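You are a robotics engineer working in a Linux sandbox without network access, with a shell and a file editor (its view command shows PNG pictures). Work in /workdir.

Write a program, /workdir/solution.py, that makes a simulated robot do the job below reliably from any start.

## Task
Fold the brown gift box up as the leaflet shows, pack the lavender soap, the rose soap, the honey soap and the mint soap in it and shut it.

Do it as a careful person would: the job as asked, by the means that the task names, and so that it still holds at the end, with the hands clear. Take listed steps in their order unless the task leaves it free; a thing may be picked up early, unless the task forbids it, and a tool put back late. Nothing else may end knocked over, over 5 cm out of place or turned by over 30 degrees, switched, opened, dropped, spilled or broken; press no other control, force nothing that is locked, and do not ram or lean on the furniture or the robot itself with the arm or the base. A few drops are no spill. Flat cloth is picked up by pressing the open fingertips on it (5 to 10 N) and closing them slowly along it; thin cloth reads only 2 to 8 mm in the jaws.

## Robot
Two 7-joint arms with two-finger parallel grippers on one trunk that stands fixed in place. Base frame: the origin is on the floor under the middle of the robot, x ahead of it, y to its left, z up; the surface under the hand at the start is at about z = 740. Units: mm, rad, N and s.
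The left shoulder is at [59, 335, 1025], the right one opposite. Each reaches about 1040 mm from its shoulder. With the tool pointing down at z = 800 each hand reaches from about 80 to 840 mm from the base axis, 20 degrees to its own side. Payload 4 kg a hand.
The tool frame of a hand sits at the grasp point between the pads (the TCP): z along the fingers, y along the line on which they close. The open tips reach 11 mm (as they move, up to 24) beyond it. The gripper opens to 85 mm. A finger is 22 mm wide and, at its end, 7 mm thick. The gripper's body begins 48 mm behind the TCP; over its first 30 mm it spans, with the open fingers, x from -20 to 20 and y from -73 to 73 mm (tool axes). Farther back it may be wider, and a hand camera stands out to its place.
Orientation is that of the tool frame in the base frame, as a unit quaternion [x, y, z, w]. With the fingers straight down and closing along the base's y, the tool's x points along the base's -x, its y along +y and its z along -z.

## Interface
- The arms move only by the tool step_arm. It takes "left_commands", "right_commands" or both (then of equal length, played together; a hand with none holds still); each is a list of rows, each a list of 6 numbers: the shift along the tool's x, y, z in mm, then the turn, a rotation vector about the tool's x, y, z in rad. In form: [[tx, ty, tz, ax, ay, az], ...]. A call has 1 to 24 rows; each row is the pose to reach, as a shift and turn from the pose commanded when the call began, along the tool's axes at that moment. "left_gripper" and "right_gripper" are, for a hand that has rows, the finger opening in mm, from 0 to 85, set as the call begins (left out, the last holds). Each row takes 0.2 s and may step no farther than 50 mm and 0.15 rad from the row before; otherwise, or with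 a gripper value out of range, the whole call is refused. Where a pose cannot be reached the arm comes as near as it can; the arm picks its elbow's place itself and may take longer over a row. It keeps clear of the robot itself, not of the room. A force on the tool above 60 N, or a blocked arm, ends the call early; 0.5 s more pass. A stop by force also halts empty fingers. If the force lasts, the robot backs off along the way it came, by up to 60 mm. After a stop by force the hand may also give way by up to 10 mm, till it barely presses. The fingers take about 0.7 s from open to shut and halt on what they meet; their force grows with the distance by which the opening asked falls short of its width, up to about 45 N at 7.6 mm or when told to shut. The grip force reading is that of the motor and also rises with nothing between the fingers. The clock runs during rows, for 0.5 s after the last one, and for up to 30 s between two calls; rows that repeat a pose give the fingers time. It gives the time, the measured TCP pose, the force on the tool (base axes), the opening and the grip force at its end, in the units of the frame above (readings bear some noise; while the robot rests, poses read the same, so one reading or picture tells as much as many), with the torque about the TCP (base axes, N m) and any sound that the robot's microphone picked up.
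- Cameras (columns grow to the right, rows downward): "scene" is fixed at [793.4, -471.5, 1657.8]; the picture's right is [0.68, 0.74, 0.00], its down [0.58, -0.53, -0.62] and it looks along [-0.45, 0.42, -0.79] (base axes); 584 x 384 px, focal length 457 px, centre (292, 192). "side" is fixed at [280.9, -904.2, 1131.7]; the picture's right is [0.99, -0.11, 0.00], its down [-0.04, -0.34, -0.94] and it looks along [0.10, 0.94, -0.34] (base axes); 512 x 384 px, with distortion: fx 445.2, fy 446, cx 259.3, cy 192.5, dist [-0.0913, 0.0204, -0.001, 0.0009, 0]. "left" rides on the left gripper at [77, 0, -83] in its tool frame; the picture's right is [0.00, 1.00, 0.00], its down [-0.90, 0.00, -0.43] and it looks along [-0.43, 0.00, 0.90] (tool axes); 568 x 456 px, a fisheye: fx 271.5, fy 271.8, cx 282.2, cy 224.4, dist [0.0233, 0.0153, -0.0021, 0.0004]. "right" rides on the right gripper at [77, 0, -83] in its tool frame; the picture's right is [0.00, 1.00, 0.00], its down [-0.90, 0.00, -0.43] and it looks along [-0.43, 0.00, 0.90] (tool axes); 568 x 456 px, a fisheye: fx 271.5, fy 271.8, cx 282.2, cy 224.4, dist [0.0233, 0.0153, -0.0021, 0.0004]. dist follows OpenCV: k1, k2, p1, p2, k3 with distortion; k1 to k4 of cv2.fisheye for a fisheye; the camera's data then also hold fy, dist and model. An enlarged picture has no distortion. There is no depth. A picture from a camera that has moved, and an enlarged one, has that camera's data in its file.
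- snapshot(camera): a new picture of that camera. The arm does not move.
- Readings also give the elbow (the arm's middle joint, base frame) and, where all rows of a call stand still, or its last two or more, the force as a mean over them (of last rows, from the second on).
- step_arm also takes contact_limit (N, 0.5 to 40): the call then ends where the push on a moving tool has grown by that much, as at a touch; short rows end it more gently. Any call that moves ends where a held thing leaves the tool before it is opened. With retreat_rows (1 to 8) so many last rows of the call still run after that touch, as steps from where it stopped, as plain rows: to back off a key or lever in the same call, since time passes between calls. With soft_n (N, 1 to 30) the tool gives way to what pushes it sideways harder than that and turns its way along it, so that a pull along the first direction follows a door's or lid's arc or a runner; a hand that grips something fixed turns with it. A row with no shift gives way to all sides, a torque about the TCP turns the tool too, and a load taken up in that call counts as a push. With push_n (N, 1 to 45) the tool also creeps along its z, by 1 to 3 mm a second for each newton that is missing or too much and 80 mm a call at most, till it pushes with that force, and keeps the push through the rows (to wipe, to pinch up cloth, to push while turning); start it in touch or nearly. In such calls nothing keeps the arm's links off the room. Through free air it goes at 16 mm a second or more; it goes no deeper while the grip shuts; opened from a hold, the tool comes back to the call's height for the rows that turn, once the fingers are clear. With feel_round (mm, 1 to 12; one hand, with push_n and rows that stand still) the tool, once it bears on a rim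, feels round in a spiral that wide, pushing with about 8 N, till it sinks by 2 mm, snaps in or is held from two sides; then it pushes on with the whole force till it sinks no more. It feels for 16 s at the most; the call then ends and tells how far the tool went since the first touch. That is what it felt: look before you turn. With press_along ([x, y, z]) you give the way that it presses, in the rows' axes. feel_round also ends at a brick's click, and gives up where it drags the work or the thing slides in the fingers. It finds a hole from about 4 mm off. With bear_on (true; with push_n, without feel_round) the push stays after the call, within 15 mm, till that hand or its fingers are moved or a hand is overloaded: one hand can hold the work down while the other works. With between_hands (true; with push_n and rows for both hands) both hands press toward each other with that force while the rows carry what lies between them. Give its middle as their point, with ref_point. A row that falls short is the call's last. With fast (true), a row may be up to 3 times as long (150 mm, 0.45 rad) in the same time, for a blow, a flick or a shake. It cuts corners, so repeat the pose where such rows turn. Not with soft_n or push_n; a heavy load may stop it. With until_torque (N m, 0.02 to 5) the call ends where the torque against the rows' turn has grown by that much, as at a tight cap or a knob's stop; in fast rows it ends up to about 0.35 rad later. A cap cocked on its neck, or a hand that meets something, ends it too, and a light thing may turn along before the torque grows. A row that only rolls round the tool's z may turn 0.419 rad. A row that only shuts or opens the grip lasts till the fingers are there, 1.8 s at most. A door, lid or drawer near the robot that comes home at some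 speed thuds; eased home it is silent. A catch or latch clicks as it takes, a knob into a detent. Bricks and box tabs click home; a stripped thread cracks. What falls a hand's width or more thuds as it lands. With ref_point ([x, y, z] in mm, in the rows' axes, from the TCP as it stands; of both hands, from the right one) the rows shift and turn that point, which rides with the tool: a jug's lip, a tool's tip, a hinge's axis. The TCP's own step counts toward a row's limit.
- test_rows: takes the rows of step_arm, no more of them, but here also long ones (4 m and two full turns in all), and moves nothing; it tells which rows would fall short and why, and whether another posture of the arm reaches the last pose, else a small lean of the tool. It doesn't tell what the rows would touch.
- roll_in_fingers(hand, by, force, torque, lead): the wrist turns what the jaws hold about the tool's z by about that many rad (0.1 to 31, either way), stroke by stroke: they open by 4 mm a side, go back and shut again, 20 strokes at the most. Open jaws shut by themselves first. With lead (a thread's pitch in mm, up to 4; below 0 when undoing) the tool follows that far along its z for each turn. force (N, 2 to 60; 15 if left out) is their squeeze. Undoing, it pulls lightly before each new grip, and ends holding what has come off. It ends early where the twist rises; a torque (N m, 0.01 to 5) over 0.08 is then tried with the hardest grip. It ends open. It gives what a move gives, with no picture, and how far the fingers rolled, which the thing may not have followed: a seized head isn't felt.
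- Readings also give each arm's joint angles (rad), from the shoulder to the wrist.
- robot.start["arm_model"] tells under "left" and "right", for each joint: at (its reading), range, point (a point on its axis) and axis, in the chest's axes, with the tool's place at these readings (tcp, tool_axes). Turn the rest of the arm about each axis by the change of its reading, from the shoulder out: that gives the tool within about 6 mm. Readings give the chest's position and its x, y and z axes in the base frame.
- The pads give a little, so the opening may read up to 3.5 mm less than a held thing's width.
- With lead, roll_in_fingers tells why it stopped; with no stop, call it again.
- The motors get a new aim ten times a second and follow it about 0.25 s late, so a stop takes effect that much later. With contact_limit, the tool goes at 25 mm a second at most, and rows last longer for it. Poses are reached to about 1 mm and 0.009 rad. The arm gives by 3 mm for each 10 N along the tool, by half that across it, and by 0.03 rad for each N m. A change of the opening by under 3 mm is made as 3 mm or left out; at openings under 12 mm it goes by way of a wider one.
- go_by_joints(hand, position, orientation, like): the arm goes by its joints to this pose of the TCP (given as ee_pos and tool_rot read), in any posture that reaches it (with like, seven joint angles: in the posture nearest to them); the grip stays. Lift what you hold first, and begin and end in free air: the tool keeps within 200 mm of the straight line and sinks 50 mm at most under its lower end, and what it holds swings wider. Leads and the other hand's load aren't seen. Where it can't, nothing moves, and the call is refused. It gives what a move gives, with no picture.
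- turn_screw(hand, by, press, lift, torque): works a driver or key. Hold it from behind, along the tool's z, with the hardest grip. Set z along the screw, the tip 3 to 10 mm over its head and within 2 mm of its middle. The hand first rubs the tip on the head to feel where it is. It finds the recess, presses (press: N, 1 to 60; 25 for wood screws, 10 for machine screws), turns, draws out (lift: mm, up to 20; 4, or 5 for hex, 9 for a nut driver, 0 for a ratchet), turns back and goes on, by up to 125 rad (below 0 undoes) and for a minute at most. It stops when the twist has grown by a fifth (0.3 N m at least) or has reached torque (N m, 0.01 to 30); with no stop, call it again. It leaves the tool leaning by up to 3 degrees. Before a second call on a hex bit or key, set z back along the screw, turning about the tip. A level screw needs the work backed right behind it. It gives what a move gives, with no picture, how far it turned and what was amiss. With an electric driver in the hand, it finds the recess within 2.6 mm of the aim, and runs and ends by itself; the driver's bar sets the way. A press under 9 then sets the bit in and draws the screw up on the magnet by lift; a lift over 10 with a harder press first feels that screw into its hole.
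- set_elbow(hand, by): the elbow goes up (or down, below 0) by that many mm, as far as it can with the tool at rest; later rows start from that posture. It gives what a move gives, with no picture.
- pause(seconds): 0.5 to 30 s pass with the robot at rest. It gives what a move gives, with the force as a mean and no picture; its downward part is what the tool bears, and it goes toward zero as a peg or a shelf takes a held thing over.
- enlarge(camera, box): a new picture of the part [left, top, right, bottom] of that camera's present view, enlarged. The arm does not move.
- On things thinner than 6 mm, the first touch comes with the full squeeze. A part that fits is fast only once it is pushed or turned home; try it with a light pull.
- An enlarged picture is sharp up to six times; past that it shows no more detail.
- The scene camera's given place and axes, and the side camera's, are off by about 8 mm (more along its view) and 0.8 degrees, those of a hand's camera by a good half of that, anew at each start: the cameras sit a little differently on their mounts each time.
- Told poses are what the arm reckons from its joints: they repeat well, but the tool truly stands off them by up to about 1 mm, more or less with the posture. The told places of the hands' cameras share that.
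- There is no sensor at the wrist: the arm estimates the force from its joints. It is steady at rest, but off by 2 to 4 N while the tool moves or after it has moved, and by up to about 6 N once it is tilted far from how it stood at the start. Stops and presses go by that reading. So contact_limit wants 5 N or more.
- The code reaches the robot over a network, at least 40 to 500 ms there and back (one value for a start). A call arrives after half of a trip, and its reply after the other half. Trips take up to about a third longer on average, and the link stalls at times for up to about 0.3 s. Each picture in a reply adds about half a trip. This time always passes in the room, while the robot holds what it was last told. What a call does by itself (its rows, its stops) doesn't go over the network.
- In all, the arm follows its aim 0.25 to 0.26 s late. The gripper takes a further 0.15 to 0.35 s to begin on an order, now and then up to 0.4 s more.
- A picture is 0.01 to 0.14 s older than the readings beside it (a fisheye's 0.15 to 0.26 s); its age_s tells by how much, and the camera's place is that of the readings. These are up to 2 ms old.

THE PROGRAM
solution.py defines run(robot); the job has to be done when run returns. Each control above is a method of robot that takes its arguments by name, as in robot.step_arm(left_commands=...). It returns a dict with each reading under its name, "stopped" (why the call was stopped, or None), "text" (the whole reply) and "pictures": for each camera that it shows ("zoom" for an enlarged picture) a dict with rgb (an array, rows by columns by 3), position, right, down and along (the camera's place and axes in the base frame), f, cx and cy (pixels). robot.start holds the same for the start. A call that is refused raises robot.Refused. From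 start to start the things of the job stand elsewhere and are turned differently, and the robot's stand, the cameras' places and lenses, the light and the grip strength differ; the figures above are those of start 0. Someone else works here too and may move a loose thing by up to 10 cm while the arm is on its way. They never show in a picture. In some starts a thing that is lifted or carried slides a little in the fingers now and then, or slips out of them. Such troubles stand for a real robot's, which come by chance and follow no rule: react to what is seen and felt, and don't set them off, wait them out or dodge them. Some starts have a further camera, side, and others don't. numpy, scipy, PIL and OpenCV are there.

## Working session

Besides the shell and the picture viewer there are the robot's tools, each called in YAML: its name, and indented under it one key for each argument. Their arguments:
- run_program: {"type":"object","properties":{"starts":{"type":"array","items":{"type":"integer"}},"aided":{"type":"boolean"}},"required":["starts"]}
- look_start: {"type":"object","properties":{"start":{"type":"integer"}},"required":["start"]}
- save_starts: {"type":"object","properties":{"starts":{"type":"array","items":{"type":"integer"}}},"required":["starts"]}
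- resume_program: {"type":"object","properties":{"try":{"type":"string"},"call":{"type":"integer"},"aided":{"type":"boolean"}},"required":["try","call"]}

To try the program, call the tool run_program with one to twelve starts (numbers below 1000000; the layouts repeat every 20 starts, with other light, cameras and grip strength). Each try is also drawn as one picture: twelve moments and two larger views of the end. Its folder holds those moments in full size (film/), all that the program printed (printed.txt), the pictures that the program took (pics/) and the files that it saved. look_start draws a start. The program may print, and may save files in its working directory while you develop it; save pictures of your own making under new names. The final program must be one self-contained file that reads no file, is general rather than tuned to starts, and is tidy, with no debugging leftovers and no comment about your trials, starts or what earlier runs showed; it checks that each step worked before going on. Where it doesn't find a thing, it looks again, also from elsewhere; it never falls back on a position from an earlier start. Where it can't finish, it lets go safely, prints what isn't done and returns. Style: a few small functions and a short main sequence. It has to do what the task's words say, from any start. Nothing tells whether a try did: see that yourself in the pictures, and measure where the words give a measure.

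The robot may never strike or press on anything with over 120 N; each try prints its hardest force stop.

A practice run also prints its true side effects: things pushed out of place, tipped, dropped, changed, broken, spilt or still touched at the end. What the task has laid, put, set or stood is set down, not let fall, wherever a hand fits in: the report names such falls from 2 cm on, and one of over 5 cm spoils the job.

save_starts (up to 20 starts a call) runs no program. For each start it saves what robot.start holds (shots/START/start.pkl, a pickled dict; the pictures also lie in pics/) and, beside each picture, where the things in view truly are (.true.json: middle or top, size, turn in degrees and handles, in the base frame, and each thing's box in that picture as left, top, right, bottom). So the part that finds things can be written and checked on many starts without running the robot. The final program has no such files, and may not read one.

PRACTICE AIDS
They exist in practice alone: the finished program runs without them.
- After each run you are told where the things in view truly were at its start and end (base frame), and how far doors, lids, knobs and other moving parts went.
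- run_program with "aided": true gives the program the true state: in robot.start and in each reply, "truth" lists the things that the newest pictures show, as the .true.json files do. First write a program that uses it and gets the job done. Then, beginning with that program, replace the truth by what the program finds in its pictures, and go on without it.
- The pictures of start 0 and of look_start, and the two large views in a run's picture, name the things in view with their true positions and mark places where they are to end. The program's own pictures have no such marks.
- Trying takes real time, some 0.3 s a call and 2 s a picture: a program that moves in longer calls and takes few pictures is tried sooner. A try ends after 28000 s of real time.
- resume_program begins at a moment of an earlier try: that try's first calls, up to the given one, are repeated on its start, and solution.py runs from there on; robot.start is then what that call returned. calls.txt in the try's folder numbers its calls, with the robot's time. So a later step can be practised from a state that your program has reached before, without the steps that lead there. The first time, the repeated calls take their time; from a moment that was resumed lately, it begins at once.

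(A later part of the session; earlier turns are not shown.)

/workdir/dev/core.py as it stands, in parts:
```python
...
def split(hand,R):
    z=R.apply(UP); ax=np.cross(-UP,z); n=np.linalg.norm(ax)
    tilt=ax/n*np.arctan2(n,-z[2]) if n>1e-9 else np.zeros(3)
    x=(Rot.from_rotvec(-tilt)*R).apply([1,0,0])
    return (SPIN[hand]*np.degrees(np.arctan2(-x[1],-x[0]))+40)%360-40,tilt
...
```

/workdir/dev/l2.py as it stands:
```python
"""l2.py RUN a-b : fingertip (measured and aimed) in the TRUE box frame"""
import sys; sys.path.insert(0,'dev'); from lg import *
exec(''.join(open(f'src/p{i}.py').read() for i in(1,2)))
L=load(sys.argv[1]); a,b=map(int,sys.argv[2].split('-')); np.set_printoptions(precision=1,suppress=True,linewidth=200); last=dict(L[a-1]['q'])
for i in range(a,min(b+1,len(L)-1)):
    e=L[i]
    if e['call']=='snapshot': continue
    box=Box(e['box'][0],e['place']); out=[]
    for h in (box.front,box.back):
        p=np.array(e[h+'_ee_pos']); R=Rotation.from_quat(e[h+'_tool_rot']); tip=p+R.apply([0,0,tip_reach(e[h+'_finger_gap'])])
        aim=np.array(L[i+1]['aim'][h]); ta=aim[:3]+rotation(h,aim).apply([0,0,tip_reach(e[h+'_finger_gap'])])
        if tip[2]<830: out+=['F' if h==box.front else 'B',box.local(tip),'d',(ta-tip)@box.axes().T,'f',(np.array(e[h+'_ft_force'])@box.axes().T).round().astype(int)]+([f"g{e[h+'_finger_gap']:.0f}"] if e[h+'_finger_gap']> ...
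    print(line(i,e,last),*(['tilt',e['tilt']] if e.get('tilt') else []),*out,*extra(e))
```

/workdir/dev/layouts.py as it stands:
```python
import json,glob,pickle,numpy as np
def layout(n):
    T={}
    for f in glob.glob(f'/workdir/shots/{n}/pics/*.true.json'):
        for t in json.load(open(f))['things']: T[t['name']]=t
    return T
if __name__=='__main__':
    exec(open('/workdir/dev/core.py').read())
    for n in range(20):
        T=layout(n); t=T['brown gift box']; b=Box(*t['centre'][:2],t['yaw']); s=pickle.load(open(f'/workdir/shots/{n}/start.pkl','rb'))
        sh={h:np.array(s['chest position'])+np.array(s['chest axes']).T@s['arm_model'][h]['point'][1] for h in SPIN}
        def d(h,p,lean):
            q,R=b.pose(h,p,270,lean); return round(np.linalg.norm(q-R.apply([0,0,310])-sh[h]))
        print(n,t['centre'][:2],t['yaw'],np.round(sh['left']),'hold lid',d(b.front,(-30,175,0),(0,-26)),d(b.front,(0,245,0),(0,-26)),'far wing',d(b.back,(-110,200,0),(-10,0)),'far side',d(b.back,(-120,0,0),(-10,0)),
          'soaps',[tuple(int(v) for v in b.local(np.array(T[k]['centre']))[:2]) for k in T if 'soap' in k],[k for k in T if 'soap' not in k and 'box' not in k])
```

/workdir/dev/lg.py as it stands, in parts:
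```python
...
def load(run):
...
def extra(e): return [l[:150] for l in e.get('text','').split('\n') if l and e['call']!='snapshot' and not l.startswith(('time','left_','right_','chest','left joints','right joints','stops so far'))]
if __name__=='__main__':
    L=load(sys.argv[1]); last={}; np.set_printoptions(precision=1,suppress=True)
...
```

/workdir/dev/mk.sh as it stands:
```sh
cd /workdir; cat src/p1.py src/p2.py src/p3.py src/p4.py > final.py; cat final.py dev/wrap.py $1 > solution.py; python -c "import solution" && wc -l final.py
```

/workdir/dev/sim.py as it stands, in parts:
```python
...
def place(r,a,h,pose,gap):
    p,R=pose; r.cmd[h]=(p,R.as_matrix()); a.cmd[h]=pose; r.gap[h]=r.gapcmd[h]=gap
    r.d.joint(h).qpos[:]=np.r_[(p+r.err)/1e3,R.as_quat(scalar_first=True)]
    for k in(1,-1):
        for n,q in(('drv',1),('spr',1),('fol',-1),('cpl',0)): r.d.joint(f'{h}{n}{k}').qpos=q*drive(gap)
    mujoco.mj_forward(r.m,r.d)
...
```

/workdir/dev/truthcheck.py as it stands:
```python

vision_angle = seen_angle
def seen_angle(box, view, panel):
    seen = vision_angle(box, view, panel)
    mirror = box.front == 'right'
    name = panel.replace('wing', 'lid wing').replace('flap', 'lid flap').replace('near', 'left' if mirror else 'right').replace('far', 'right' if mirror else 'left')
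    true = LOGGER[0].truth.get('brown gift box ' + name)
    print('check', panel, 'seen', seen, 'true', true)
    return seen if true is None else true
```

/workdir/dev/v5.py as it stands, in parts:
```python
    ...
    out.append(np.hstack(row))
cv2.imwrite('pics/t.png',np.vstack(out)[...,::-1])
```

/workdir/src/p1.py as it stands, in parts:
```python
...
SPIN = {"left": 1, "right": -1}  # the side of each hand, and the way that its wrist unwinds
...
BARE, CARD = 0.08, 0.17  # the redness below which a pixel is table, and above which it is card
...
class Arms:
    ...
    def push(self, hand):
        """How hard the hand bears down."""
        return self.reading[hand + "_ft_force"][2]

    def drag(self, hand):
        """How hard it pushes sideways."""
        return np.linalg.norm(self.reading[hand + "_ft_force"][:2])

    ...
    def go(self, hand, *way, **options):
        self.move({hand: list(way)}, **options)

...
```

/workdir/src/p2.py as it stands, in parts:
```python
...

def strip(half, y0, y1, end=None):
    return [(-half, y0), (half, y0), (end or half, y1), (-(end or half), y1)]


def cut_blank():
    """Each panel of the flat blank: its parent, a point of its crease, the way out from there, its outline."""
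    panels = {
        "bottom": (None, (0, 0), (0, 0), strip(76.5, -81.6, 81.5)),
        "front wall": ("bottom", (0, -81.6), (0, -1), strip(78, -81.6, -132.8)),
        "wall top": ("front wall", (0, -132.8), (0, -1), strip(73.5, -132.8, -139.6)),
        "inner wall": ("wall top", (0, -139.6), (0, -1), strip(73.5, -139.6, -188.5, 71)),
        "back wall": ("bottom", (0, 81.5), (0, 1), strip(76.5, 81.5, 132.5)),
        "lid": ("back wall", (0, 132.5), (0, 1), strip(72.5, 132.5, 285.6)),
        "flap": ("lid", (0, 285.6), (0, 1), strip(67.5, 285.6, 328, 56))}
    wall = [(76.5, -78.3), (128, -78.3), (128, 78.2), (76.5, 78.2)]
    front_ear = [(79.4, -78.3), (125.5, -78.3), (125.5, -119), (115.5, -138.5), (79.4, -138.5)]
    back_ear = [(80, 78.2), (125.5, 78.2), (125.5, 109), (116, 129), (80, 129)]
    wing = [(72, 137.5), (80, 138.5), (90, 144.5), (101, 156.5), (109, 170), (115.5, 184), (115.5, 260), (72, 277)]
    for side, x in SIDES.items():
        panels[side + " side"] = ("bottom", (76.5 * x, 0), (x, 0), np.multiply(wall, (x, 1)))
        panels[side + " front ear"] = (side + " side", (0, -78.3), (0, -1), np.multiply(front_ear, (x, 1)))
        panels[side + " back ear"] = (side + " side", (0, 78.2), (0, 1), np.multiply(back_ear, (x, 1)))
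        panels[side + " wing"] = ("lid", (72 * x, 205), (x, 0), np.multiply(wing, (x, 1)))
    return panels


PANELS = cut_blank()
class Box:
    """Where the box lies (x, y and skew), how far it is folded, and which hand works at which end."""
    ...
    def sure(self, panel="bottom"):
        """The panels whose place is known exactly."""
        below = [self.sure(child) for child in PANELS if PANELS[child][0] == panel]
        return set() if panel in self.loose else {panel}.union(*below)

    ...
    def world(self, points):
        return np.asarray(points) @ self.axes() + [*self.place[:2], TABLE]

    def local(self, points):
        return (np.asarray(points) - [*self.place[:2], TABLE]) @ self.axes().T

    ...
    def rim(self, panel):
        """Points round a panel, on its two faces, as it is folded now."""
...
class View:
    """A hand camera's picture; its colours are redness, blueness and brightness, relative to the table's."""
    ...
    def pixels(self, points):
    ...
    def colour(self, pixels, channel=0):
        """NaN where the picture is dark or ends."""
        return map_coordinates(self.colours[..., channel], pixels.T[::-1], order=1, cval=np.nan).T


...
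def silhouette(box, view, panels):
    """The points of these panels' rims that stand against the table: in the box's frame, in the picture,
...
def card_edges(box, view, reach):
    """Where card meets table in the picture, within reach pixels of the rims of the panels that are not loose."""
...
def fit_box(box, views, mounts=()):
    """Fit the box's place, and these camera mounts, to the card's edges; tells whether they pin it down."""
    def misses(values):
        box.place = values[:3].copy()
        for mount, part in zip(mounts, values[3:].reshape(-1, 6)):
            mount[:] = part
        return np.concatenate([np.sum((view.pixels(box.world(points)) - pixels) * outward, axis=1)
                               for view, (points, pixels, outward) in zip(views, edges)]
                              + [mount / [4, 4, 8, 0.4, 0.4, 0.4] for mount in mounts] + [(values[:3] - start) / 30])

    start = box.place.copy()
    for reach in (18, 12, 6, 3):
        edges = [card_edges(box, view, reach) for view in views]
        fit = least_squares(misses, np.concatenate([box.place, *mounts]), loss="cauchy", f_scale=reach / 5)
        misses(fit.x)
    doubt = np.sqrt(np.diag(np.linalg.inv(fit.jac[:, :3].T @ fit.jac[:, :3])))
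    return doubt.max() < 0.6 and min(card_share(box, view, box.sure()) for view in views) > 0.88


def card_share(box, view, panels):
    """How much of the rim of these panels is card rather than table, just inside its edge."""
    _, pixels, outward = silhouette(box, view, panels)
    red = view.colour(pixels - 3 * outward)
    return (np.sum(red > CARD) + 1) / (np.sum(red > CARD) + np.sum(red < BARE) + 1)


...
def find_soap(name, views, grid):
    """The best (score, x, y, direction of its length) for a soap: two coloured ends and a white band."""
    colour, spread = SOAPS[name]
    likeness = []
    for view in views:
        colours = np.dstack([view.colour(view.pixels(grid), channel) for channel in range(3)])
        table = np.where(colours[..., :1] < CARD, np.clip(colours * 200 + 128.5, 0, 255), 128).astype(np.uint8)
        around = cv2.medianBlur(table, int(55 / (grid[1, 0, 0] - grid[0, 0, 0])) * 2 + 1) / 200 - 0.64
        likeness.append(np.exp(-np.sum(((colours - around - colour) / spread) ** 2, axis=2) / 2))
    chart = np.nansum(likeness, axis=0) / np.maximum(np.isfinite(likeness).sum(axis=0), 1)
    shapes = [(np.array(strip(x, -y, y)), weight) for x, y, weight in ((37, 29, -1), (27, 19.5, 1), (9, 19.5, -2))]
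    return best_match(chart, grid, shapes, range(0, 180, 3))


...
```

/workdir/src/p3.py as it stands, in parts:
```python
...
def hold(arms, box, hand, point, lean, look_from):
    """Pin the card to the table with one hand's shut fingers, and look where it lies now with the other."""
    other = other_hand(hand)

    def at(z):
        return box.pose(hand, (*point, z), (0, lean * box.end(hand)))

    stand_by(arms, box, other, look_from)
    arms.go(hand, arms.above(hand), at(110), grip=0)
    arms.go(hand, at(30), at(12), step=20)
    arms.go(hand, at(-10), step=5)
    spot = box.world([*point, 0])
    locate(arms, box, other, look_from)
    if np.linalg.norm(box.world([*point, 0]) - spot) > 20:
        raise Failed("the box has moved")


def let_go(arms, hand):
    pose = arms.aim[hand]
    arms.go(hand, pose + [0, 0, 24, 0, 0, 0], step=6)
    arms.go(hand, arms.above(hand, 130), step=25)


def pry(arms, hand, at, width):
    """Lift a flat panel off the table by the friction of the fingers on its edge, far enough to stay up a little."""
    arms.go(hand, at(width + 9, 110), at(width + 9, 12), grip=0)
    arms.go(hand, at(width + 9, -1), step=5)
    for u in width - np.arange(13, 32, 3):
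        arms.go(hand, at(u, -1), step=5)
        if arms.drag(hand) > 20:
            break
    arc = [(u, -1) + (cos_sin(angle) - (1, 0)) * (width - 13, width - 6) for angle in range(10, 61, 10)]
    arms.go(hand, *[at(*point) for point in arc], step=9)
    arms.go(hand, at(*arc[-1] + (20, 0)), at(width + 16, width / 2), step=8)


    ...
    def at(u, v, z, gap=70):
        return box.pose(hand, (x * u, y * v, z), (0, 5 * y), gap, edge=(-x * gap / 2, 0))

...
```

```bash
cd /workdir
cat > dev/ov.py <<'E'
"""ov.py RUN [idx ...] : refit logged snapshots; without idx list them all, with idx draw them"""
import sys; sys.path.insert(0,'dev'); from lg import *
exec(''.join(open(f'src/p{i}.py').read() for i in(1,2)))
np.set_printoptions(precision=1,suppress=True,linewidth=200)
def view_of(e):
    p=dict(e['picture']); p['rgb']=cv2.imdecode(p['rgb'],1); return View(p,np.array(e['mount'][p['hand']]))
def box_of(e):
    b=Box(*e['box'][:2]); b.angles=dict(e['box'][2]); b.loose=set(e['box'][3]); return b
def draw(b,v,label):
    im=v.picture['rgb'].copy()
    for p in PANELS:
        cv2.polylines(im,[np.round(v.pixels(b.world(b.rim(p)[1]))*8).astype('i4')],True,(0,255,0) if p in b.sure() else (255,255,0),1,cv2.LINE_AA,3) if '-p' not in sys.argv else 0
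    _,px,out=silhouette(b,v,b.sure()); red=v.colour(px-3*out)
    for q,r in zip(px-3*out,red):
        if r<BARE: cv2.circle(im,tuple(np.round(q).astype(int)),2,(255,0,0),-1)
    cv2.putText(im,label,(4,16),0,.5,(255,255,255)); return im
def sheet(ims,name='pics/t.png',cols=3):
    cols=min(cols,len(ims)); ims=ims+[0*ims[0]]*(-len(ims)%cols); cv2.imwrite(name,np.vstack([np.hstack(ims[i:i+cols]) for i in range(0,len(ims),cols)])[...,::-1])
if __name__=='__main__':
    ims=[]
    for a in [a for a in sys.argv[1:] if a[0]!='-']:
        run,*idx=a.split(':'); L=load(run)
        for i in map(int,idx[0].split(',')) if idx else [i for i,e in enumerate(L) if 'picture' in e and any(n=='locate' for n,l in e['stack'])]:
            e=L[i]; v=view_of(e); b=box_of(e); ok=fit_box(b,[v]); n=len(card_edges(b,v,3)[0])
            print(run,i,e['step'],e['picture']['hand'],ok,b.place-e['place'],'n',n,f'share {card_share(b,v,b.sure()):.2f}')
            if idx: ims.append(draw(b,v,f'{run} {i}'))
    if ims: sheet(ims)
E
python dev/ov.py 035_start0 035_start9 035_start13 035_start6 | grep -v True
```

```text
035_start0 97 fold_side right False [-0.7 -2.1 -0.3] n 96 share 1.00
035_start0 100 fold_side right False [ 0.  -2.3 -0.3] n 102 share 1.00
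035_start0 103 fold_side right False [-0.2 -1.7 -0.2] n 128 share 1.00
035_start0 111 fold_side right False [ 0.2 -2.7 -0.2] n 95 share 1.00
035_start0 114 fold_side right False [ 0.5 -2.7 -0.2] n 104 share 1.00
035_start0 117 fold_side right False [-0.5 -1.9 -0.2] n 130 share 1.00
035_start0 125 fold_side right False [-0.8 -2.4 -0.1] n 95 share 1.00
035_start0 128 fold_side right False [-0.3 -2.6 -0.2] n 103 share 1.00
035_start0 131 fold_side right False [-0.1 -1.9 -0.1] n 131 share 1.00
035_start9 127 fold_side right False [ 0.9 -1.9 -0.1] n 95 share 1.00
035_start9 130 fold_side right False [ 1.3 -2.  -0.2] n 103 share 1.00
035_start9 133 fold_side right False [ 1.4 -1.7 -0. ] n 117 share 1.00
035_start9 141 fold_side right False [ 1.5 -1.7  0. ] n 96 share 1.00
035_start9 144 fold_side right False [ 0.9 -1.5  0. ] n 102 share 1.00
035_start9 147 fold_side right False [ 0.9 -1.7  0.1] n 118 share 1.00
035_start9 155 fold_side right False [ 1.1 -1.6  0.2] n 97 share 1.00
035_start9 158 fold_side right False [ 1.5 -1.5  0.1] n 105 share 1.00
035_start9 161 fold_side right False [ 1.4 -1.5  0.2] n 117 share 1.00
035_start13 106 fold_side left False [0.1 1.4 0.3] n 98 share 1.00
035_start13 109 fold_side left False [0.1 1.5 0.4] n 104 share 1.00
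035_start13 112 fold_side left False [0.6 0.8 0.4] n 126 share 1.00
035_start13 120 fold_side left False [0.7 1.8 0.3] n 100 share 1.00
035_start13 123 fold_side left False [-0.4  1.7  0.3] n 105 share 1.00
035_start13 126 fold_side left False [-0.1  0.7  0.4] n 125 share 1.00
035_start13 134 fold_side left False [0.3 2.  0.2] n 98 share 1.00
035_start13 137 fold_side left False [-0.4  2.   0.2] n 104 share 1.00
035_start13 140 fold_side left False [0.3 1.1 0.3] n 126 share 1.00
035_start6 137 fold_side right False [-0.8 -2.3 -0.4] n 98 share 1.00
035_start6 150 fold_side right False [-0.9 -2.7 -0.3] n 100 share 1.00
035_start6 160 fold_ear right False [-0.9 -2.9 -0.2] n 99 share 1.00
035_start6 163 fold_ear right False [-0.8 -3.1 -0.2] n 107 share 1.00
035_start6 166 fold_ear right False [-1.1 -2.6 -0.2] n 128 share 1.00
035_start6 174 fold_ear right False [-1.5 -3.  -0.2] n 99 share 1.00
035_start6 177 fold_ear right False [-1.1 -3.2 -0.2] n 106 share 1.00
035_start6 180 fold_ear right False [-1.6 -2.4 -0.2] n 127 share 1.00
035_start6 188 fold_ear right False [-1.  -2.7 -0.1] n 98 share 1.00
035_start6 191 fold_ear right False [-0.9 -2.9 -0.1] n 106 share 1.00
035_start6 194 fold_ear right False [-1.4 -2.4 -0. ] n 128 share 1.00
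```

```bash
cd /workdir; python dev/ov.py 035_start0:97,103 035_start6:160
```

```text
035_start0 97 fold_side right False [-0.7 -2.1 -0.3] n 96 share 1.00
035_start0 103 fold_side right False [-0.2 -1.7 -0.2] n 128 share 1.00
035_start6 160 fold_ear right False [-0.9 -2.9 -0.2] n 99 share 1.00
```

View /workdir/pics/t.png

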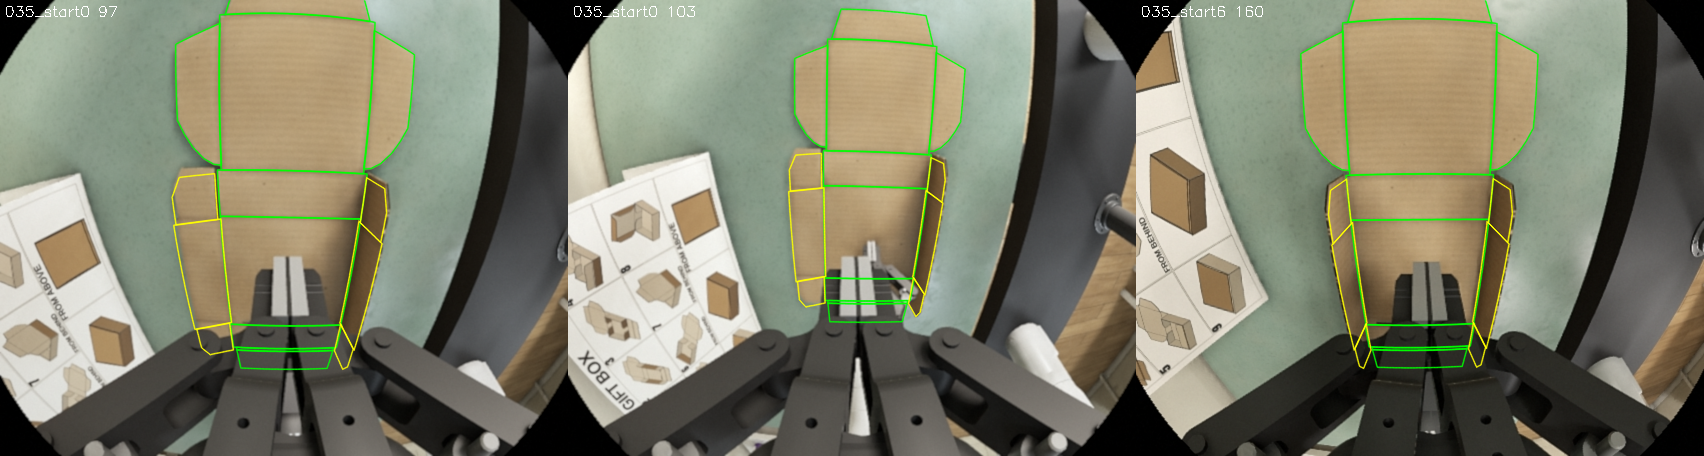

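```bash
cd /workdir; cat > dev/v7.py <<'E'
exec(open('dev/ov.py').read().split("if __name__")[0])
from collections import defaultdict
for run in sys.argv[1:]:
    L=load(run); out=defaultdict(list)
    for i,e in enumerate(L):
        if 'picture' in e and any(n=='locate' for n,l in e['stack']):
            v=view_of(e); b=box_of(e); fit_box(b,[v]); t=Box(b.front,e['place']); y=t.local(v.picture['position'])[1]
            out['F' if e['picture']['hand']==b.front else 'B',int(round(y/40)*40)].append(np.r_[t.local(b.world([0,0,0]))[:2],b.place[2]-e['place'][2]])
    print(run,{h:np.round(m,1).tolist() for h,m in e['mount'].items()})
    for k,x in out.items(): print('  ',k,len(x),np.mean(x,0),np.std(x,0))
E
python dev/v7.py 035_start0 035_start9 035_start13 035_start6; python - <<'E'
import sys; sys.path.insert(0,'/workdir/dev')
from lg import *
L=load('035_start0'); 
for i in (1,10,30): print({k:(v.get('centre') or v.get('top'),v.get('pivot'),v.get('yaw')) for k,v in L[i]['T'].items() if k in('brown gift box','back wall','front wall','lid','lid flap','inside')})
E
```

```text
035_start0 {'left': [-0.7, 0.1, 5.8, -0.1, 0.0, 0.3], 'right': [-3.8, 2.9, 11.6, 0.0, -0.6, -0.2]}
   ('B', 200) 15 [-0.   2.4 -0. ] [0.4 0.4 0.2]
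035_start9 {'left': [-0.5, -1.0, -5.6, -0.2, 0.1, -0.2], 'right': [-1.6, 1.2, 6.7, -0.1, 0.1, 0.4]}
   ('F', -200) 8 [-0.7 -0.8 -0.3] [0.2 0.4 0.3]
   ('B', 200) 10 [-1.3  1.7  0.1] [0.3 0.2 0.1]
035_start13 {'left': [-1.6, -2.8, 2.9, 0.4, -0.1, -0.5], 'right': [1.7, -1.8, -4.6, -0.2, 0.4, 0.3]}
   ('B', 200) 15 [-0.3  1.6  0.2] [0.4 0.5 0.2]
035_start6 {'left': [-0.6, 0.2, -5.3, 0.0, -0.3, 0.3], 'right': [-4.5, -0.9, 7.4, 0.3, -0.7, -0.1]}
   ('B', 200) 19 [ 0.9  2.6 -0.2] [0.4 0.5 0.2]
{'brown gift box': ([520.0, 71.0, 741.0], None, 173.0), 'inside': ([520.0, 69.0, 743.0], None, 173.0), 'lid': ([496.0, -137.0, 741.0], [504.0, -61.0, 741.0], None), 'back wall': ([507.0, -35.0, 741.0], [510.0, -10.0, 741.0], None), 'lid flap': ([484.0, -233.0, 741.0], [487.0, -213.0, 741.0], None), 'front wall': ([532.0, 178.0, 741.0], [529.0, 152.0, 741.0], None)}
{'brown gift box': ([520.0, 71.0, 741.0], None, 173.0), 'inside': ([520.0, 69.0, 743.0], None, 173.0), 'lid': ([496.0, -137.0, 741.0], [504.0, -61.0, 741.0], None), 'back wall': ([507.0, -35.0, 741.0], [510.0, -10.0, 741.0], None), 'lid flap': ([484.0, -233.0, 741.0], [487.0, -213.0, 741.0], None), 'front wall': ([532.0, 178.0, 741.0], [529.0, 152.0, 741.0], None)}
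{'brown gift box': ([520.0, 71.0, 741.0], None, 173.0), 'inside': ([520.0, 69.0, 743.0], None, 173.0), 'lid': ([496.0, -137.0, 741.0], [504.0, -61.0, 741.0], None), 'back wall': ([507.0, -35.0, 741.0], [510.0, -10.0, 741.0], None), 'lid flap': ([484.0, -233.0, 741.0], [487.0, -213.0, 741.0], None), 'front wall': ([532.0, 178.0, 741.0], [529.0, 152.0, 741.0], None)}
```

```bash
cd /workdir; cat > dev/v8.py <<'E'
exec(open('dev/ov.py').read().split("if __name__")[0])
from collections import defaultdict
res=defaultdict(list)
for run in sys.argv[1:]:
    L=load(run); E=[e for e in L[:20] if 'picture' in e and e['step']=='survey']; M={h:np.zeros(6) for h in SPIN}; V=[]
    for e in E: v=view_of(e); v.mount=M[e['picture']['hand']]; V.append(v)
    b=Box(L[20]['box'][0] if 'box' in L[20] else next(e['box'][0] for e in L if 'box' in e),E[-1]['place']); fit_box(b,V,list(M.values()))
    t=Box(b.front,E[-1]['place']); print(run,t.local(b.world([0,0,0]))[:2],*M.values(),V[0].picture['f'],V[0].picture['fy'])
    for v in V:
        pts,px,out=card_edges(b,v,3); r=np.sum((px-v.pixels(b.world(pts)))*out,axis=1); s=np.linalg.norm(b.world(pts)-v.picture['position'],axis=1)/271
        for p,x in zip(pts,r*s): res[int(abs(p[0])//15*15),int(p[1]//15*15)].append(x)
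print(*[f'{k}:{np.median(x):.1f}' for k,x in sorted(res.items(),key=lambda k:k[0][::-1]) if len(x)>30])
E
python dev/v8.py 035_start0 035_start9 035_start13 035_start6
```

```text
035_start0 [0.  1.5] [-0.7  0.1  5.8 -0.1  0.   0.3] [-3.8  2.9 11.6  0.  -0.6 -0.2] 271.5 271.8
035_start9 [-0.9 -0.5] [-0.5 -1.  -5.6 -0.2  0.1 -0.2] [-1.7  1.2  6.7 -0.1  0.   0.4] 271.5 271.8
035_start13 [-0.8  1.3] [-1.6 -2.8  2.9  0.4 -0.1 -0.5] [ 1.7 -1.8 -4.6 -0.2  0.4  0.3] 271.5 271.8
035_start6 [0.7 1.3] [-0.6  0.2 -5.3  0.  -0.3  0.3] [-4.5 -0.9  7.4  0.3 -0.7 -0.1] 271.5 271.8
(0, -195):0.8 (15, -195):1.5 (30, -195):3.2 (45, -195):3.0 (60, -195):0.3 (60, -180):0.2 (60, -165):0.3 (60, -150):0.3 (75, -150):0.6 (90, -150):0.7 (105, -150):0.7 (105, -135):0.3 (120, -135):0.3 (120, -120):0.2 (120, -105):0.2 (120, -90):0.2 (120, -75):-0.2 (120, -60):-0.2 (120, -45):-0.2 (120, -30):-0.2 (120, -15):-0.2 (120, 0):-0.2 (120, 15):-0.2 (120, 30):-0.2 (120, 45):-0.2 (120, 60):-0.3 (120, 75):0.2 (120, 90):0.5 (120, 105):2.2 (105, 120):3.2 (75, 135):-0.7 (90, 135):-0.8 (90, 150):-1.1 (105, 150):-1.1 (105, 165):-1.1 (105, 180):-0.6 (105, 195):-0.2 (105, 210):-0.2 (105, 225):-0.2 (105, 240):-0.2 (90, 255):1.4 (105, 255):0.2 (60, 270):1.0 (75, 270):1.4 (60, 285):-0.2 (45, 300):-0.2 (60, 300):-0.2 (0, 315):-0.2 (15, 315):-0.2 (30, 315):-0.2 (45, 315):-0.3
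```

```bash
cd /workdir; python - <<'E'
s=open('src/p2.py').read() if 'def cut_blank' in open('src/p2.py').read() else None
f='src/p2.py' if s else 'src/p1.py'; s=open(f).read()
s=s.replace('''def strip(half, y0, y1, end=None):
    return [(-half, y0), (half, y0), (end or half, y1), (-(end or half), y1)]
''','''def mirrored(*half):
    """An outline that is the same on both sides of x = 0."""
    return np.vstack([half, np.multiply(half, (-1, 1))[::-1]])


def strip(x, y0, y1):
    return mirrored((x, y0), (x, y1))
''')
s=s.replace('''        "inner wall": ("wall top", (0, -139.6), (0, -1), strip(73.5, -139.6, -188.5, 71)),
''','''        "inner wall": ("wall top", (0, -139.6), (0, -1),
                       mirrored((73.6, -139.6), (71.2, -189), (59, -189), (57, -192), (27, -192), (25, -189))),
''')
s=s.replace("strip(67.5, 285.6, 328, 56))","mirrored((67.3, 285.6), (55.8, 327.8)))")
s=s.replace("(128, -78.3), (128, 78.2)","(127.8, -78.3), (127.8, 78.2)")
s=s.replace("(125.5, -78.3), (125.5, -119), (115.5, -138.5), (79.4, -138.5)","(125.7, -78.3), (125.7, -119), (115.7, -139.2), (79.4, -139.2)")
s=s.replace("(125.5, 78.2), (125.5, 109), (116, 129), (80, 129)","(125.7, 78.2), (125.7, 114), (116, 134), (80, 134)")
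s=s.replace("[(72, 137.5), (80, 138.5), (90, 144.5), (101, 156.5), (109, 170), (115.5, 184), (115.5, 260), (72, 277)]","[(72, 138.5), (80, 139.5), (90, 145.7), (101, 158), (109, 172), (115.3, 186), (115.3, 261.5), (72, 278.5)]")
s=s.replace("(np.array(strip(x, -y, y)), weight)","(strip(x, -y, y), weight)")
open(f,'w').write(s)
E
python dev/v8.py 035_start0 035_start9 035_start13 035_start6
```

```text
035_start0 [0.2 1.2] [-0.5 -0.1  5.8 -0.1  0.1  0.3] [-2.6  2.5 12.   0.1 -0.4 -0.1] 271.5 271.8
035_start9 [-0.9 -0.3] [-0.6 -0.9 -5.9 -0.2  0.1 -0.2] [-1.4  1.2  6.9 -0.1  0.1  0.4] 271.5 271.8
035_start13 [-0.8  1.5] [-2.1 -3.   3.5  0.4 -0.2 -0.5] [ 1.7 -1.9 -4.7 -0.2  0.4  0.3] 271.5 271.8
035_start6 [0.8 1. ] [-0.3  0.2 -5.5 -0.  -0.3  0.3] [-3.3 -1.5  7.7  0.4 -0.6 -0. ] 271.5 271.8
(0, -195):0.3 (15, -195):0.6 (30, -195):0.5 (45, -195):0.6 (60, -195):0.2 (60, -180):-0.2 (60, -165):0.2 (60, -150):0.3 (75, -150):0.2 (90, -150):0.2 (105, -150):0.2 (120, -135):0.2 (120, -120):-0.2 (120, -105):0.2 (120, -90):0.2 (120, -75):-0.2 (120, -60):-0.2 (120, -45):-0.2 (120, -30):-0.2 (120, -15):-0.2 (120, 0):-0.2 (120, 15):-0.2 (120, 30):-0.2 (120, 45):-0.2 (120, 60):-0.2 (120, 75):0.2 (120, 90):0.2 (120, 105):0.2 (90, 120):1.8 (105, 120):0.9 (120, 120):0.7 (90, 135):-0.2 (90, 150):-0.5 (105, 165):-0.2 (105, 180):-0.2 (105, 195):0.2 (105, 210):-0.2 (105, 225):-0.2 (105, 240):-0.2 (90, 255):0.2 (105, 255):-0.2 (60, 270):0.9 (75, 270):0.3 (90, 270):0.2 (60, 285):-0.2 (45, 300):0.2 (60, 300):0.2 (0, 315):0.2 (15, 315):0.2 (30, 315):0.2 (45, 315):-0.2
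```

```bash
cd /workdir; cat > dev/v9.py <<'E'
from layouts import *
from collections import defaultdict
R=defaultdict(list)
for n in range(20):
    T=layout(n); b=T['brown gift box']; c=np.array(b['centre'][:2],float)
    P={k[15:]:v for k,v in T.items() if 'pivot' in v}
    mid=[(np.array(v['pivot'][:2])-c)*(1 if k in('lid','lid flap','back wall') else -1) for k,v in P.items() if k in('lid','lid flap','back wall','front wall','wall top','inner wall')]
    y=np.sum([np.array(v['centre'][:2])-c for k,v in P.items() if k in('lid','lid flap','back wall')],0)-np.sum([np.array(v['centre'][:2])-c for k,v in P.items() if k in('front wall','wall top','inner wall')],0); y/=np.linalg.norm(y); x=np.array([y[1],-y[0]])
    for k,v in P.items(): R[k.replace('left ','').replace('right ','')].append([abs((v['centre'][:2]-c)@x),(v['centre'][:2]-c)@y,abs((v['pivot'][:2]-c)@x),(v['pivot'][:2]-c)@y])
for k,v in R.items(): print(k,len(v),np.mean(v,0).round(1))
E
cd dev; python v9.py
```

```text
lid 20 [  0.3 209.1   0.3 132.5]
lid wing 32 [ 91.7 212.4  72.  209.3]
back wall 15 [  0.4 107.2   0.3  81.5]
back ear 19 [102.1 106.6 102.7  78.1]
lid flap 16 [  0.4 306.4   0.4 285.6]
inner wall 18 [   0.3 -164.8    0.4 -139.6]
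wall top 19 [   0.3 -136.2    0.4 -132.8]
front wall 18 [   0.3 -107.5    0.3  -81.7]
front ear 26 [ 102.1 -107.6  102.8  -78.3]
side 16 [ 1.022e+02 -1.000e-01  7.650e+01 -0.000e+00]
```

```bash
cd /workdir; python - <<'E'
f='src/p2.py' if 'def cut_blank' in open('src/p2.py').read() else 'src/p1.py'; s=open(f).read()
s=s.replace("mirrored((73.6, -139.6), (71.2, -189), (59, -189), (57, -192), (27, -192), (25, -189))","mirrored((73.6, -139.6), (71.2, -188.4), (59, -188.4), (57, -191.7), (27, -191.7), (25, -188.4))")
s=s.replace("(55.8, 327.8)","(55.8, 328.7)")
s=s.replace("(125.7, -119), (115.7, -139.2), (79.4, -139.2)","(125.7, -118), (115.7, -138.4), (79.4, -138.4)")
s=s.replace("(125.7, 114), (116, 134), (80, 134)","(125.7, 116), (116, 136.5), (80, 136.5)")
s=s.replace("[(72, 138.5), (80, 139.5), (90, 145.7), (101, 158), (109, 172), (115.3, 186), (115.3, 261.5), (72, 278.5)]","[(72, 139.5), (80, 140.5), (90, 147), (101, 159), (109, 173), (115.3, 187), (115.3, 262.3), (72, 280)]")
open(f,'w').write(s)
s=open('src/p2.py').read().replace("doubt.max() < 0.6","doubt.max() < 1.5"); open('src/p2.py','w').write(s)
E
python dev/v8.py 035_start0 035_start9 035_start13 035_start6; python dev/v7.py 035_start0 035_start9 035_start13 035_start6 | grep -v left;  python dev/l2.py 035_start9 36-52
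```

```text
035_start0 [0.2 0. ] [-0.2  0.1  5.7 -0.1  0.1  0.3] [-2.4  2.4 11.9  0.1 -0.4 -0.1] 271.5 271.8
035_start9 [-1.  -1.2] [-0.6 -1.  -6.2 -0.2  0.  -0.2] [-1.3  1.2  6.9 -0.1  0.1  0.3] 271.5 271.8
035_start13 [-0.8  0.6] [-2.3 -3.   3.7  0.4 -0.2 -0.5] [ 1.7 -1.8 -4.9 -0.2  0.4  0.3] 271.5 271.8
035_start6 [0.8 0.1] [-0.1  0.4 -5.8 -0.  -0.2  0.3] [-3.  -1.5  7.6  0.4 -0.5 -0. ] 271.5 271.8
(0, -195):0.3 (15, -195):0.5 (30, -195):0.2 (45, -195):0.2 (60, -195):-0.2 (60, -180):-0.2 (60, -165):0.2 (60, -150):0.3 (75, -150):0.2 (90, -150):0.2 (105, -150):0.2 (105, -135):0.2 (120, -135):0.2 (120, -120):-0.2 (120, -105):0.2 (120, -90):0.2 (120, -75):-0.2 (120, -60):-0.2 (120, -45):-0.2 (120, -30):0.2 (120, -15):-0.2 (120, 0):-0.2 (120, 15):-0.2 (120, 30):-0.2 (120, 45):-0.2 (120, 60):-0.2 (120, 75):0.2 (120, 90):0.2 (120, 105):0.2 (105, 120):0.2 (120, 120):0.2 (90, 135):0.3 (105, 135):-0.2 (90, 150):-0.2 (105, 165):-0.2 (105, 180):-0.2 (105, 195):0.2 (105, 210):-0.2 (105, 225):0.2 (105, 240):-0.2 (90, 255):0.2 (105, 255):-0.2 (60, 270):1.0 (75, 270):-0.2 (90, 270):0.2 (60, 285):0.2 (45, 300):0.2 (60, 300):0.2 (0, 315):0.2 (15, 315):0.2 (30, 315):0.2 (45, 315):-0.2
   ('B', 200) 15 [-0.2  0.1 -0.1] [0.4 0.3 0.2]
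   ('F', -200) 8 [-0.9 -0.7 -0.2] [0.2 0.3 0.2]
   ('B', 200) 10 [-1.3 -0.7  0.1] [0.3 0.3 0.1]
   ('B', 200) 15 [-0.3 -0.6  0.2] [0.4 0.3 0.2]
   ('B', 200) 19 [ 0.8  0.3 -0.2] [0.3 0.5 0.1]
36 69s locate:451  B [-1.7 12.3  7.5] d [  2.    1.7 -17.5] f [ 6  9 28]
38 72s fold_side:540  B [-1.8 12.1  7.5] d [  2.1   2.  -17.5] f [ 5  9 27]
39 74s pry:502  F [142.5   1.4  11.1] d [-0.3 -0.3  0.7] f [ 1 -1  0] B [-1.9 12.   7.6] d [  2.2   2.  -17.6] f [ 5  9 27]
40 76s pry:503  F [142.9   1.1   0.1] d [ 0.3  0.2 -1.3] f [ 0 -1  5] B [-1.1 12.2  7.6] d [  2.3   2.2 -17.6] f [ 4  9 27]
41 78s pry:505  F [131.5   2.3   0.1] d [-7.5 -0.2 -1.3] f [13 -1 10] B [-0.9 12.4  7.6] d [  5.    2.8 -17.6] f [ 1  6 24]
42 79s pry:505  F [132.1   2.   -0.1] d [-8.8 -0.2 -1.1] f [14 -1 10] B [ 0.2 11.8  7.6] d [  6.2   3.1 -17.6] f [ 0  6 23]
43 80s pry:505  F [131.7   1.5  -0.1] d [-9.3 -0.1 -1.1] f [16 -1 11] B [ 0.8 11.3  7.7] d [  7.8   3.3 -17.7] f [-2  5 22]
44 81s pry:505  F [131.2   1.9  -0.1] d [-9.9  0.1 -1.1] f [17 -1 12] B [ 1.3 12.4  7.8] d [  9.1   2.8 -17.8] f [-4  4 20]
45 82s pry:505  F [131.6   1.8  -0.3] d [-11.   -0.1  -0.9] f [19 -1 12] B [ 2.7 12.   7.9] d [ 10.    2.9 -17.9] f [-4  3 20]
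46 84s pry:505  F [131.1   1.4  -0.2] d [-11.3  -0.1  -1. ] f [19 -1 13] B [ 4.  12.2  7.9] d [ 10.8   2.4 -17.9] f [-6  4 19]
47 85s pry:505  F [131.6   2.6  -0.1] d [-11.4  -0.2  -1.1] f [21 -1 12] B [ 6.4 11.5  7.9] d [ 11.7   2.4 -17.9] f [-7  3 20]
48 87s pry:509  F [104.3   1.4  37.9] d [-0.2  0.6  0.3] f [0 0 2] B [ 9.3 11.4  7.8] d [ 11.9   2.5 -17.8] f [-7  4 20]
49 90s pry:510  F [170.1   3.7  25. ] d [ 0.3 -0.1  0.6] f [-1 -1  1] B [ 9.6 11.4  7.8] d [ 11.7   2.5 -17.8] f [-7  4 20]
50 93s locate:450  B [ 8.6 11.9  7.8] d [ 11.4   2.6 -17.8] f [-6  4 20]
51 95s locate:451  B [ 8.7 11.9  7.8] d [ 11.3   2.7 -17.8] f [-6  4 20]
```

```bash
cd /workdir; for s in 0 9 13 6; do echo == $s; python dev/l2.py 035_start$s 30-160 | grep -E "pry:50[59]" | cut -d' ' -f1,3- | awk '{l[NR]=$0} END{for(i=1;i<=NR;i++) if(l[i]~/pry:509/){print l[i-1]; print l[i]}}' | sed 's/  */ /g'; done
```

```text
== 0
47 pry:505 F [ 2.9 -9.9 6.4] d [ 11. 0.9 -16.4] f [-5 -2 26] B [131.3 2.4 -0.1] d [-14.6 0.7 -1.1] f [18 0 4]
48 pry:509 Rs=58 F [ 4.6 -10. 6.2] d [ 12.1 1. -16.2] f [-7 -1 26] B [107.3 1.8 42.2] d [-6.8 0.1 -4. ] f [13 2 10]
92 pry:505 F [-3.5 -9.8 6.4] d [ -2.2 -1. -16.4] f [10 -5 38] B [-111.7 -0.7 2.5] d [ 2.1 0.3 -3.7] f [-3 -2 5]
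93 pry:509 F [-3.6 -9.8 6.4] d [ -2.1 -1. -16.4] f [11 -5 39] B [-91.2 0.5 37.1] d [ 0.9 -0.6 1.1] f [ 1 -1 -3]
== 9
47 pry:505 F [131.6 2.6 -0.1] d [-11.4 -0.2 -1.1] f [21 -1 12] B [ 6.4 11.5 7.9] d [ 11.7 2.4 -17.9] f [-7 3 20]
48 pry:509 F [104.3 1.4 37.9] d [-0.2 0.6 0.3] f [0 0 2] B [ 9.3 11.4 7.8] d [ 11.9 2.5 -17.8] f [-7 4 20]
80 pry:505 F [130.9 0.6 -0.1] d [-12.1 0.1 -1.1] f [19 -1 13] B [ 4.8 10.7 7.6] d [ 11.8 2.2 -17.6] f [-6 4 20]
81 pry:509 Rs=54 F [110.2 -0.4 40.6] d [-6.2 0.4 -2.4] f [13 -2 10] B [ 8.2 10.2 7.8] d [ 12.8 2.1 -17.8] f [-7 4 19]
122 pry:505 Ls=3 F [ -1.8 -12.7 6.9] d [ -0.9 -1.8 -16.9] f [10 -5 31] B [-131.3 1.7 3.4] d [15.3 -3.9 -4.6] f [-21 1 1]
123 pry:509 Ls=61 F [ -2.5 -12.6 6.9] d [ -1.2 -1.9 -16.9] f [ 9 -4 31] B [-106.3 2. 44.8] d [ 8.5 -3.8 -6.6] f [-9 4 7]
== 13
61 pry:505 F [ 2.4 -11. 6.4] d [ 8. -1.5 -16.4] f [-8 -4 32] B [130.8 1.6 -0.2] d [-14.1 -0.4 -1. ] f [21 3 13]
62 pry:509 Ls=56 F [ 4.2 -11.4 6.3] d [ 10.3 -1.8 -16.3] f [-10 -4 31] B [108.3 1.6 41.3] d [-6.8 -1.2 -3.1] f [14 2 12]
101 pry:505 Rs=2 F [-1.2 -9.7 6.4] d [ -0.2 -1. -16.4] f [ 5 -5 39] B [-131.9 4.1 1.9] d [12.2 -2.8 -3.1] f [-20 -2 1]
102 pry:509 Rs=59 F [ -0.8 -10.5 6.4] d [ -0.6 -1.2 -16.4] f [ 5 -4 38] B [-107.6 3.7 43.3] d [ 7.2 -3.3 -5.1] f [-11 2 7]
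== 6
90 pry:505 F [ 2. -10.8 6.9] d [ 6.6 -1.3 -16.9] f [-2 -4 31] B [132.2 2.5 -0.2] d [-13.9 -1.4 -1. ] f [20 1 10]
91 pry:509 Rs=56 F [ 3.1 -10.7 7. ] d [ 8.7 -1.4 -17. ] f [-5 -4 31] B [109.4 3. 41. ] d [-7.2 -1.8 -2.8] f [13 4 12]
132 pry:505 F [-1. -8.9 6.9] d [ -1.5 -1.4 -16.9] f [ 6 -4 35] B [-130.6 4.5 3. ] d [15.8 -4.3 -4.2] f [-22 1 0]
133 pry:509 Ls=63 F [-0.7 -9.8 6.8] d [ -1.7 -1.5 -16.8] f [ 6 -4 34] B [-103.3 3.6 45.1] d [ 7.7 -4.2 -6.9] f [-8 4 10]
```

```bash
cd /workdir; python - <<'E'
s=open('src/p3.py').read()
s=s.replace('''    arms.go(hand, at(width + 9, 110), at(width + 9, 12), grip=0)
    arms.go(hand, at(width + 9, -1), step=5)
    for u in width - np.arange(13, 32, 3):
        arms.go(hand, at(u, -1), step=5)
        if arms.drag(hand) > 20:
            break
    arc = [(u, -1) +''','''    z = -2.3 - 1.6 * (at(1, 0) - at(0, 0))[0]  # the springy arm rises as it pulls, and sinks as it pushes
    arms.go(hand, at(width + 9, 110), at(width + 9, 12), grip=0)
    arms.go(hand, at(width + 9, z), step=5)
    for u in width - np.arange(13, 32, 3):
        arms.go(hand, at(u, z), step=5)
        if arms.drag(hand) > 20:
            break
    arc = [(u, z) +''')
s=s.replace('''    arms.go(hand, at(-10), step=5)
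    spot''','''    arms.go(hand, at(-8), step=5)
    arms.go(hand, at(-8 - np.clip(35 - arms.push(hand), 0, 16) / 2), step=5)
    spot''')
s=s.replace("pose + [0, 0, 24, 0, 0, 0], step=6","pose + [0, 0, 30, 0, 0, 0], step=6")
open('src/p3.py','w').write(s)
E
sh dev/mk.sh dev/truthcheck.py
```

```text
953 final.py
```

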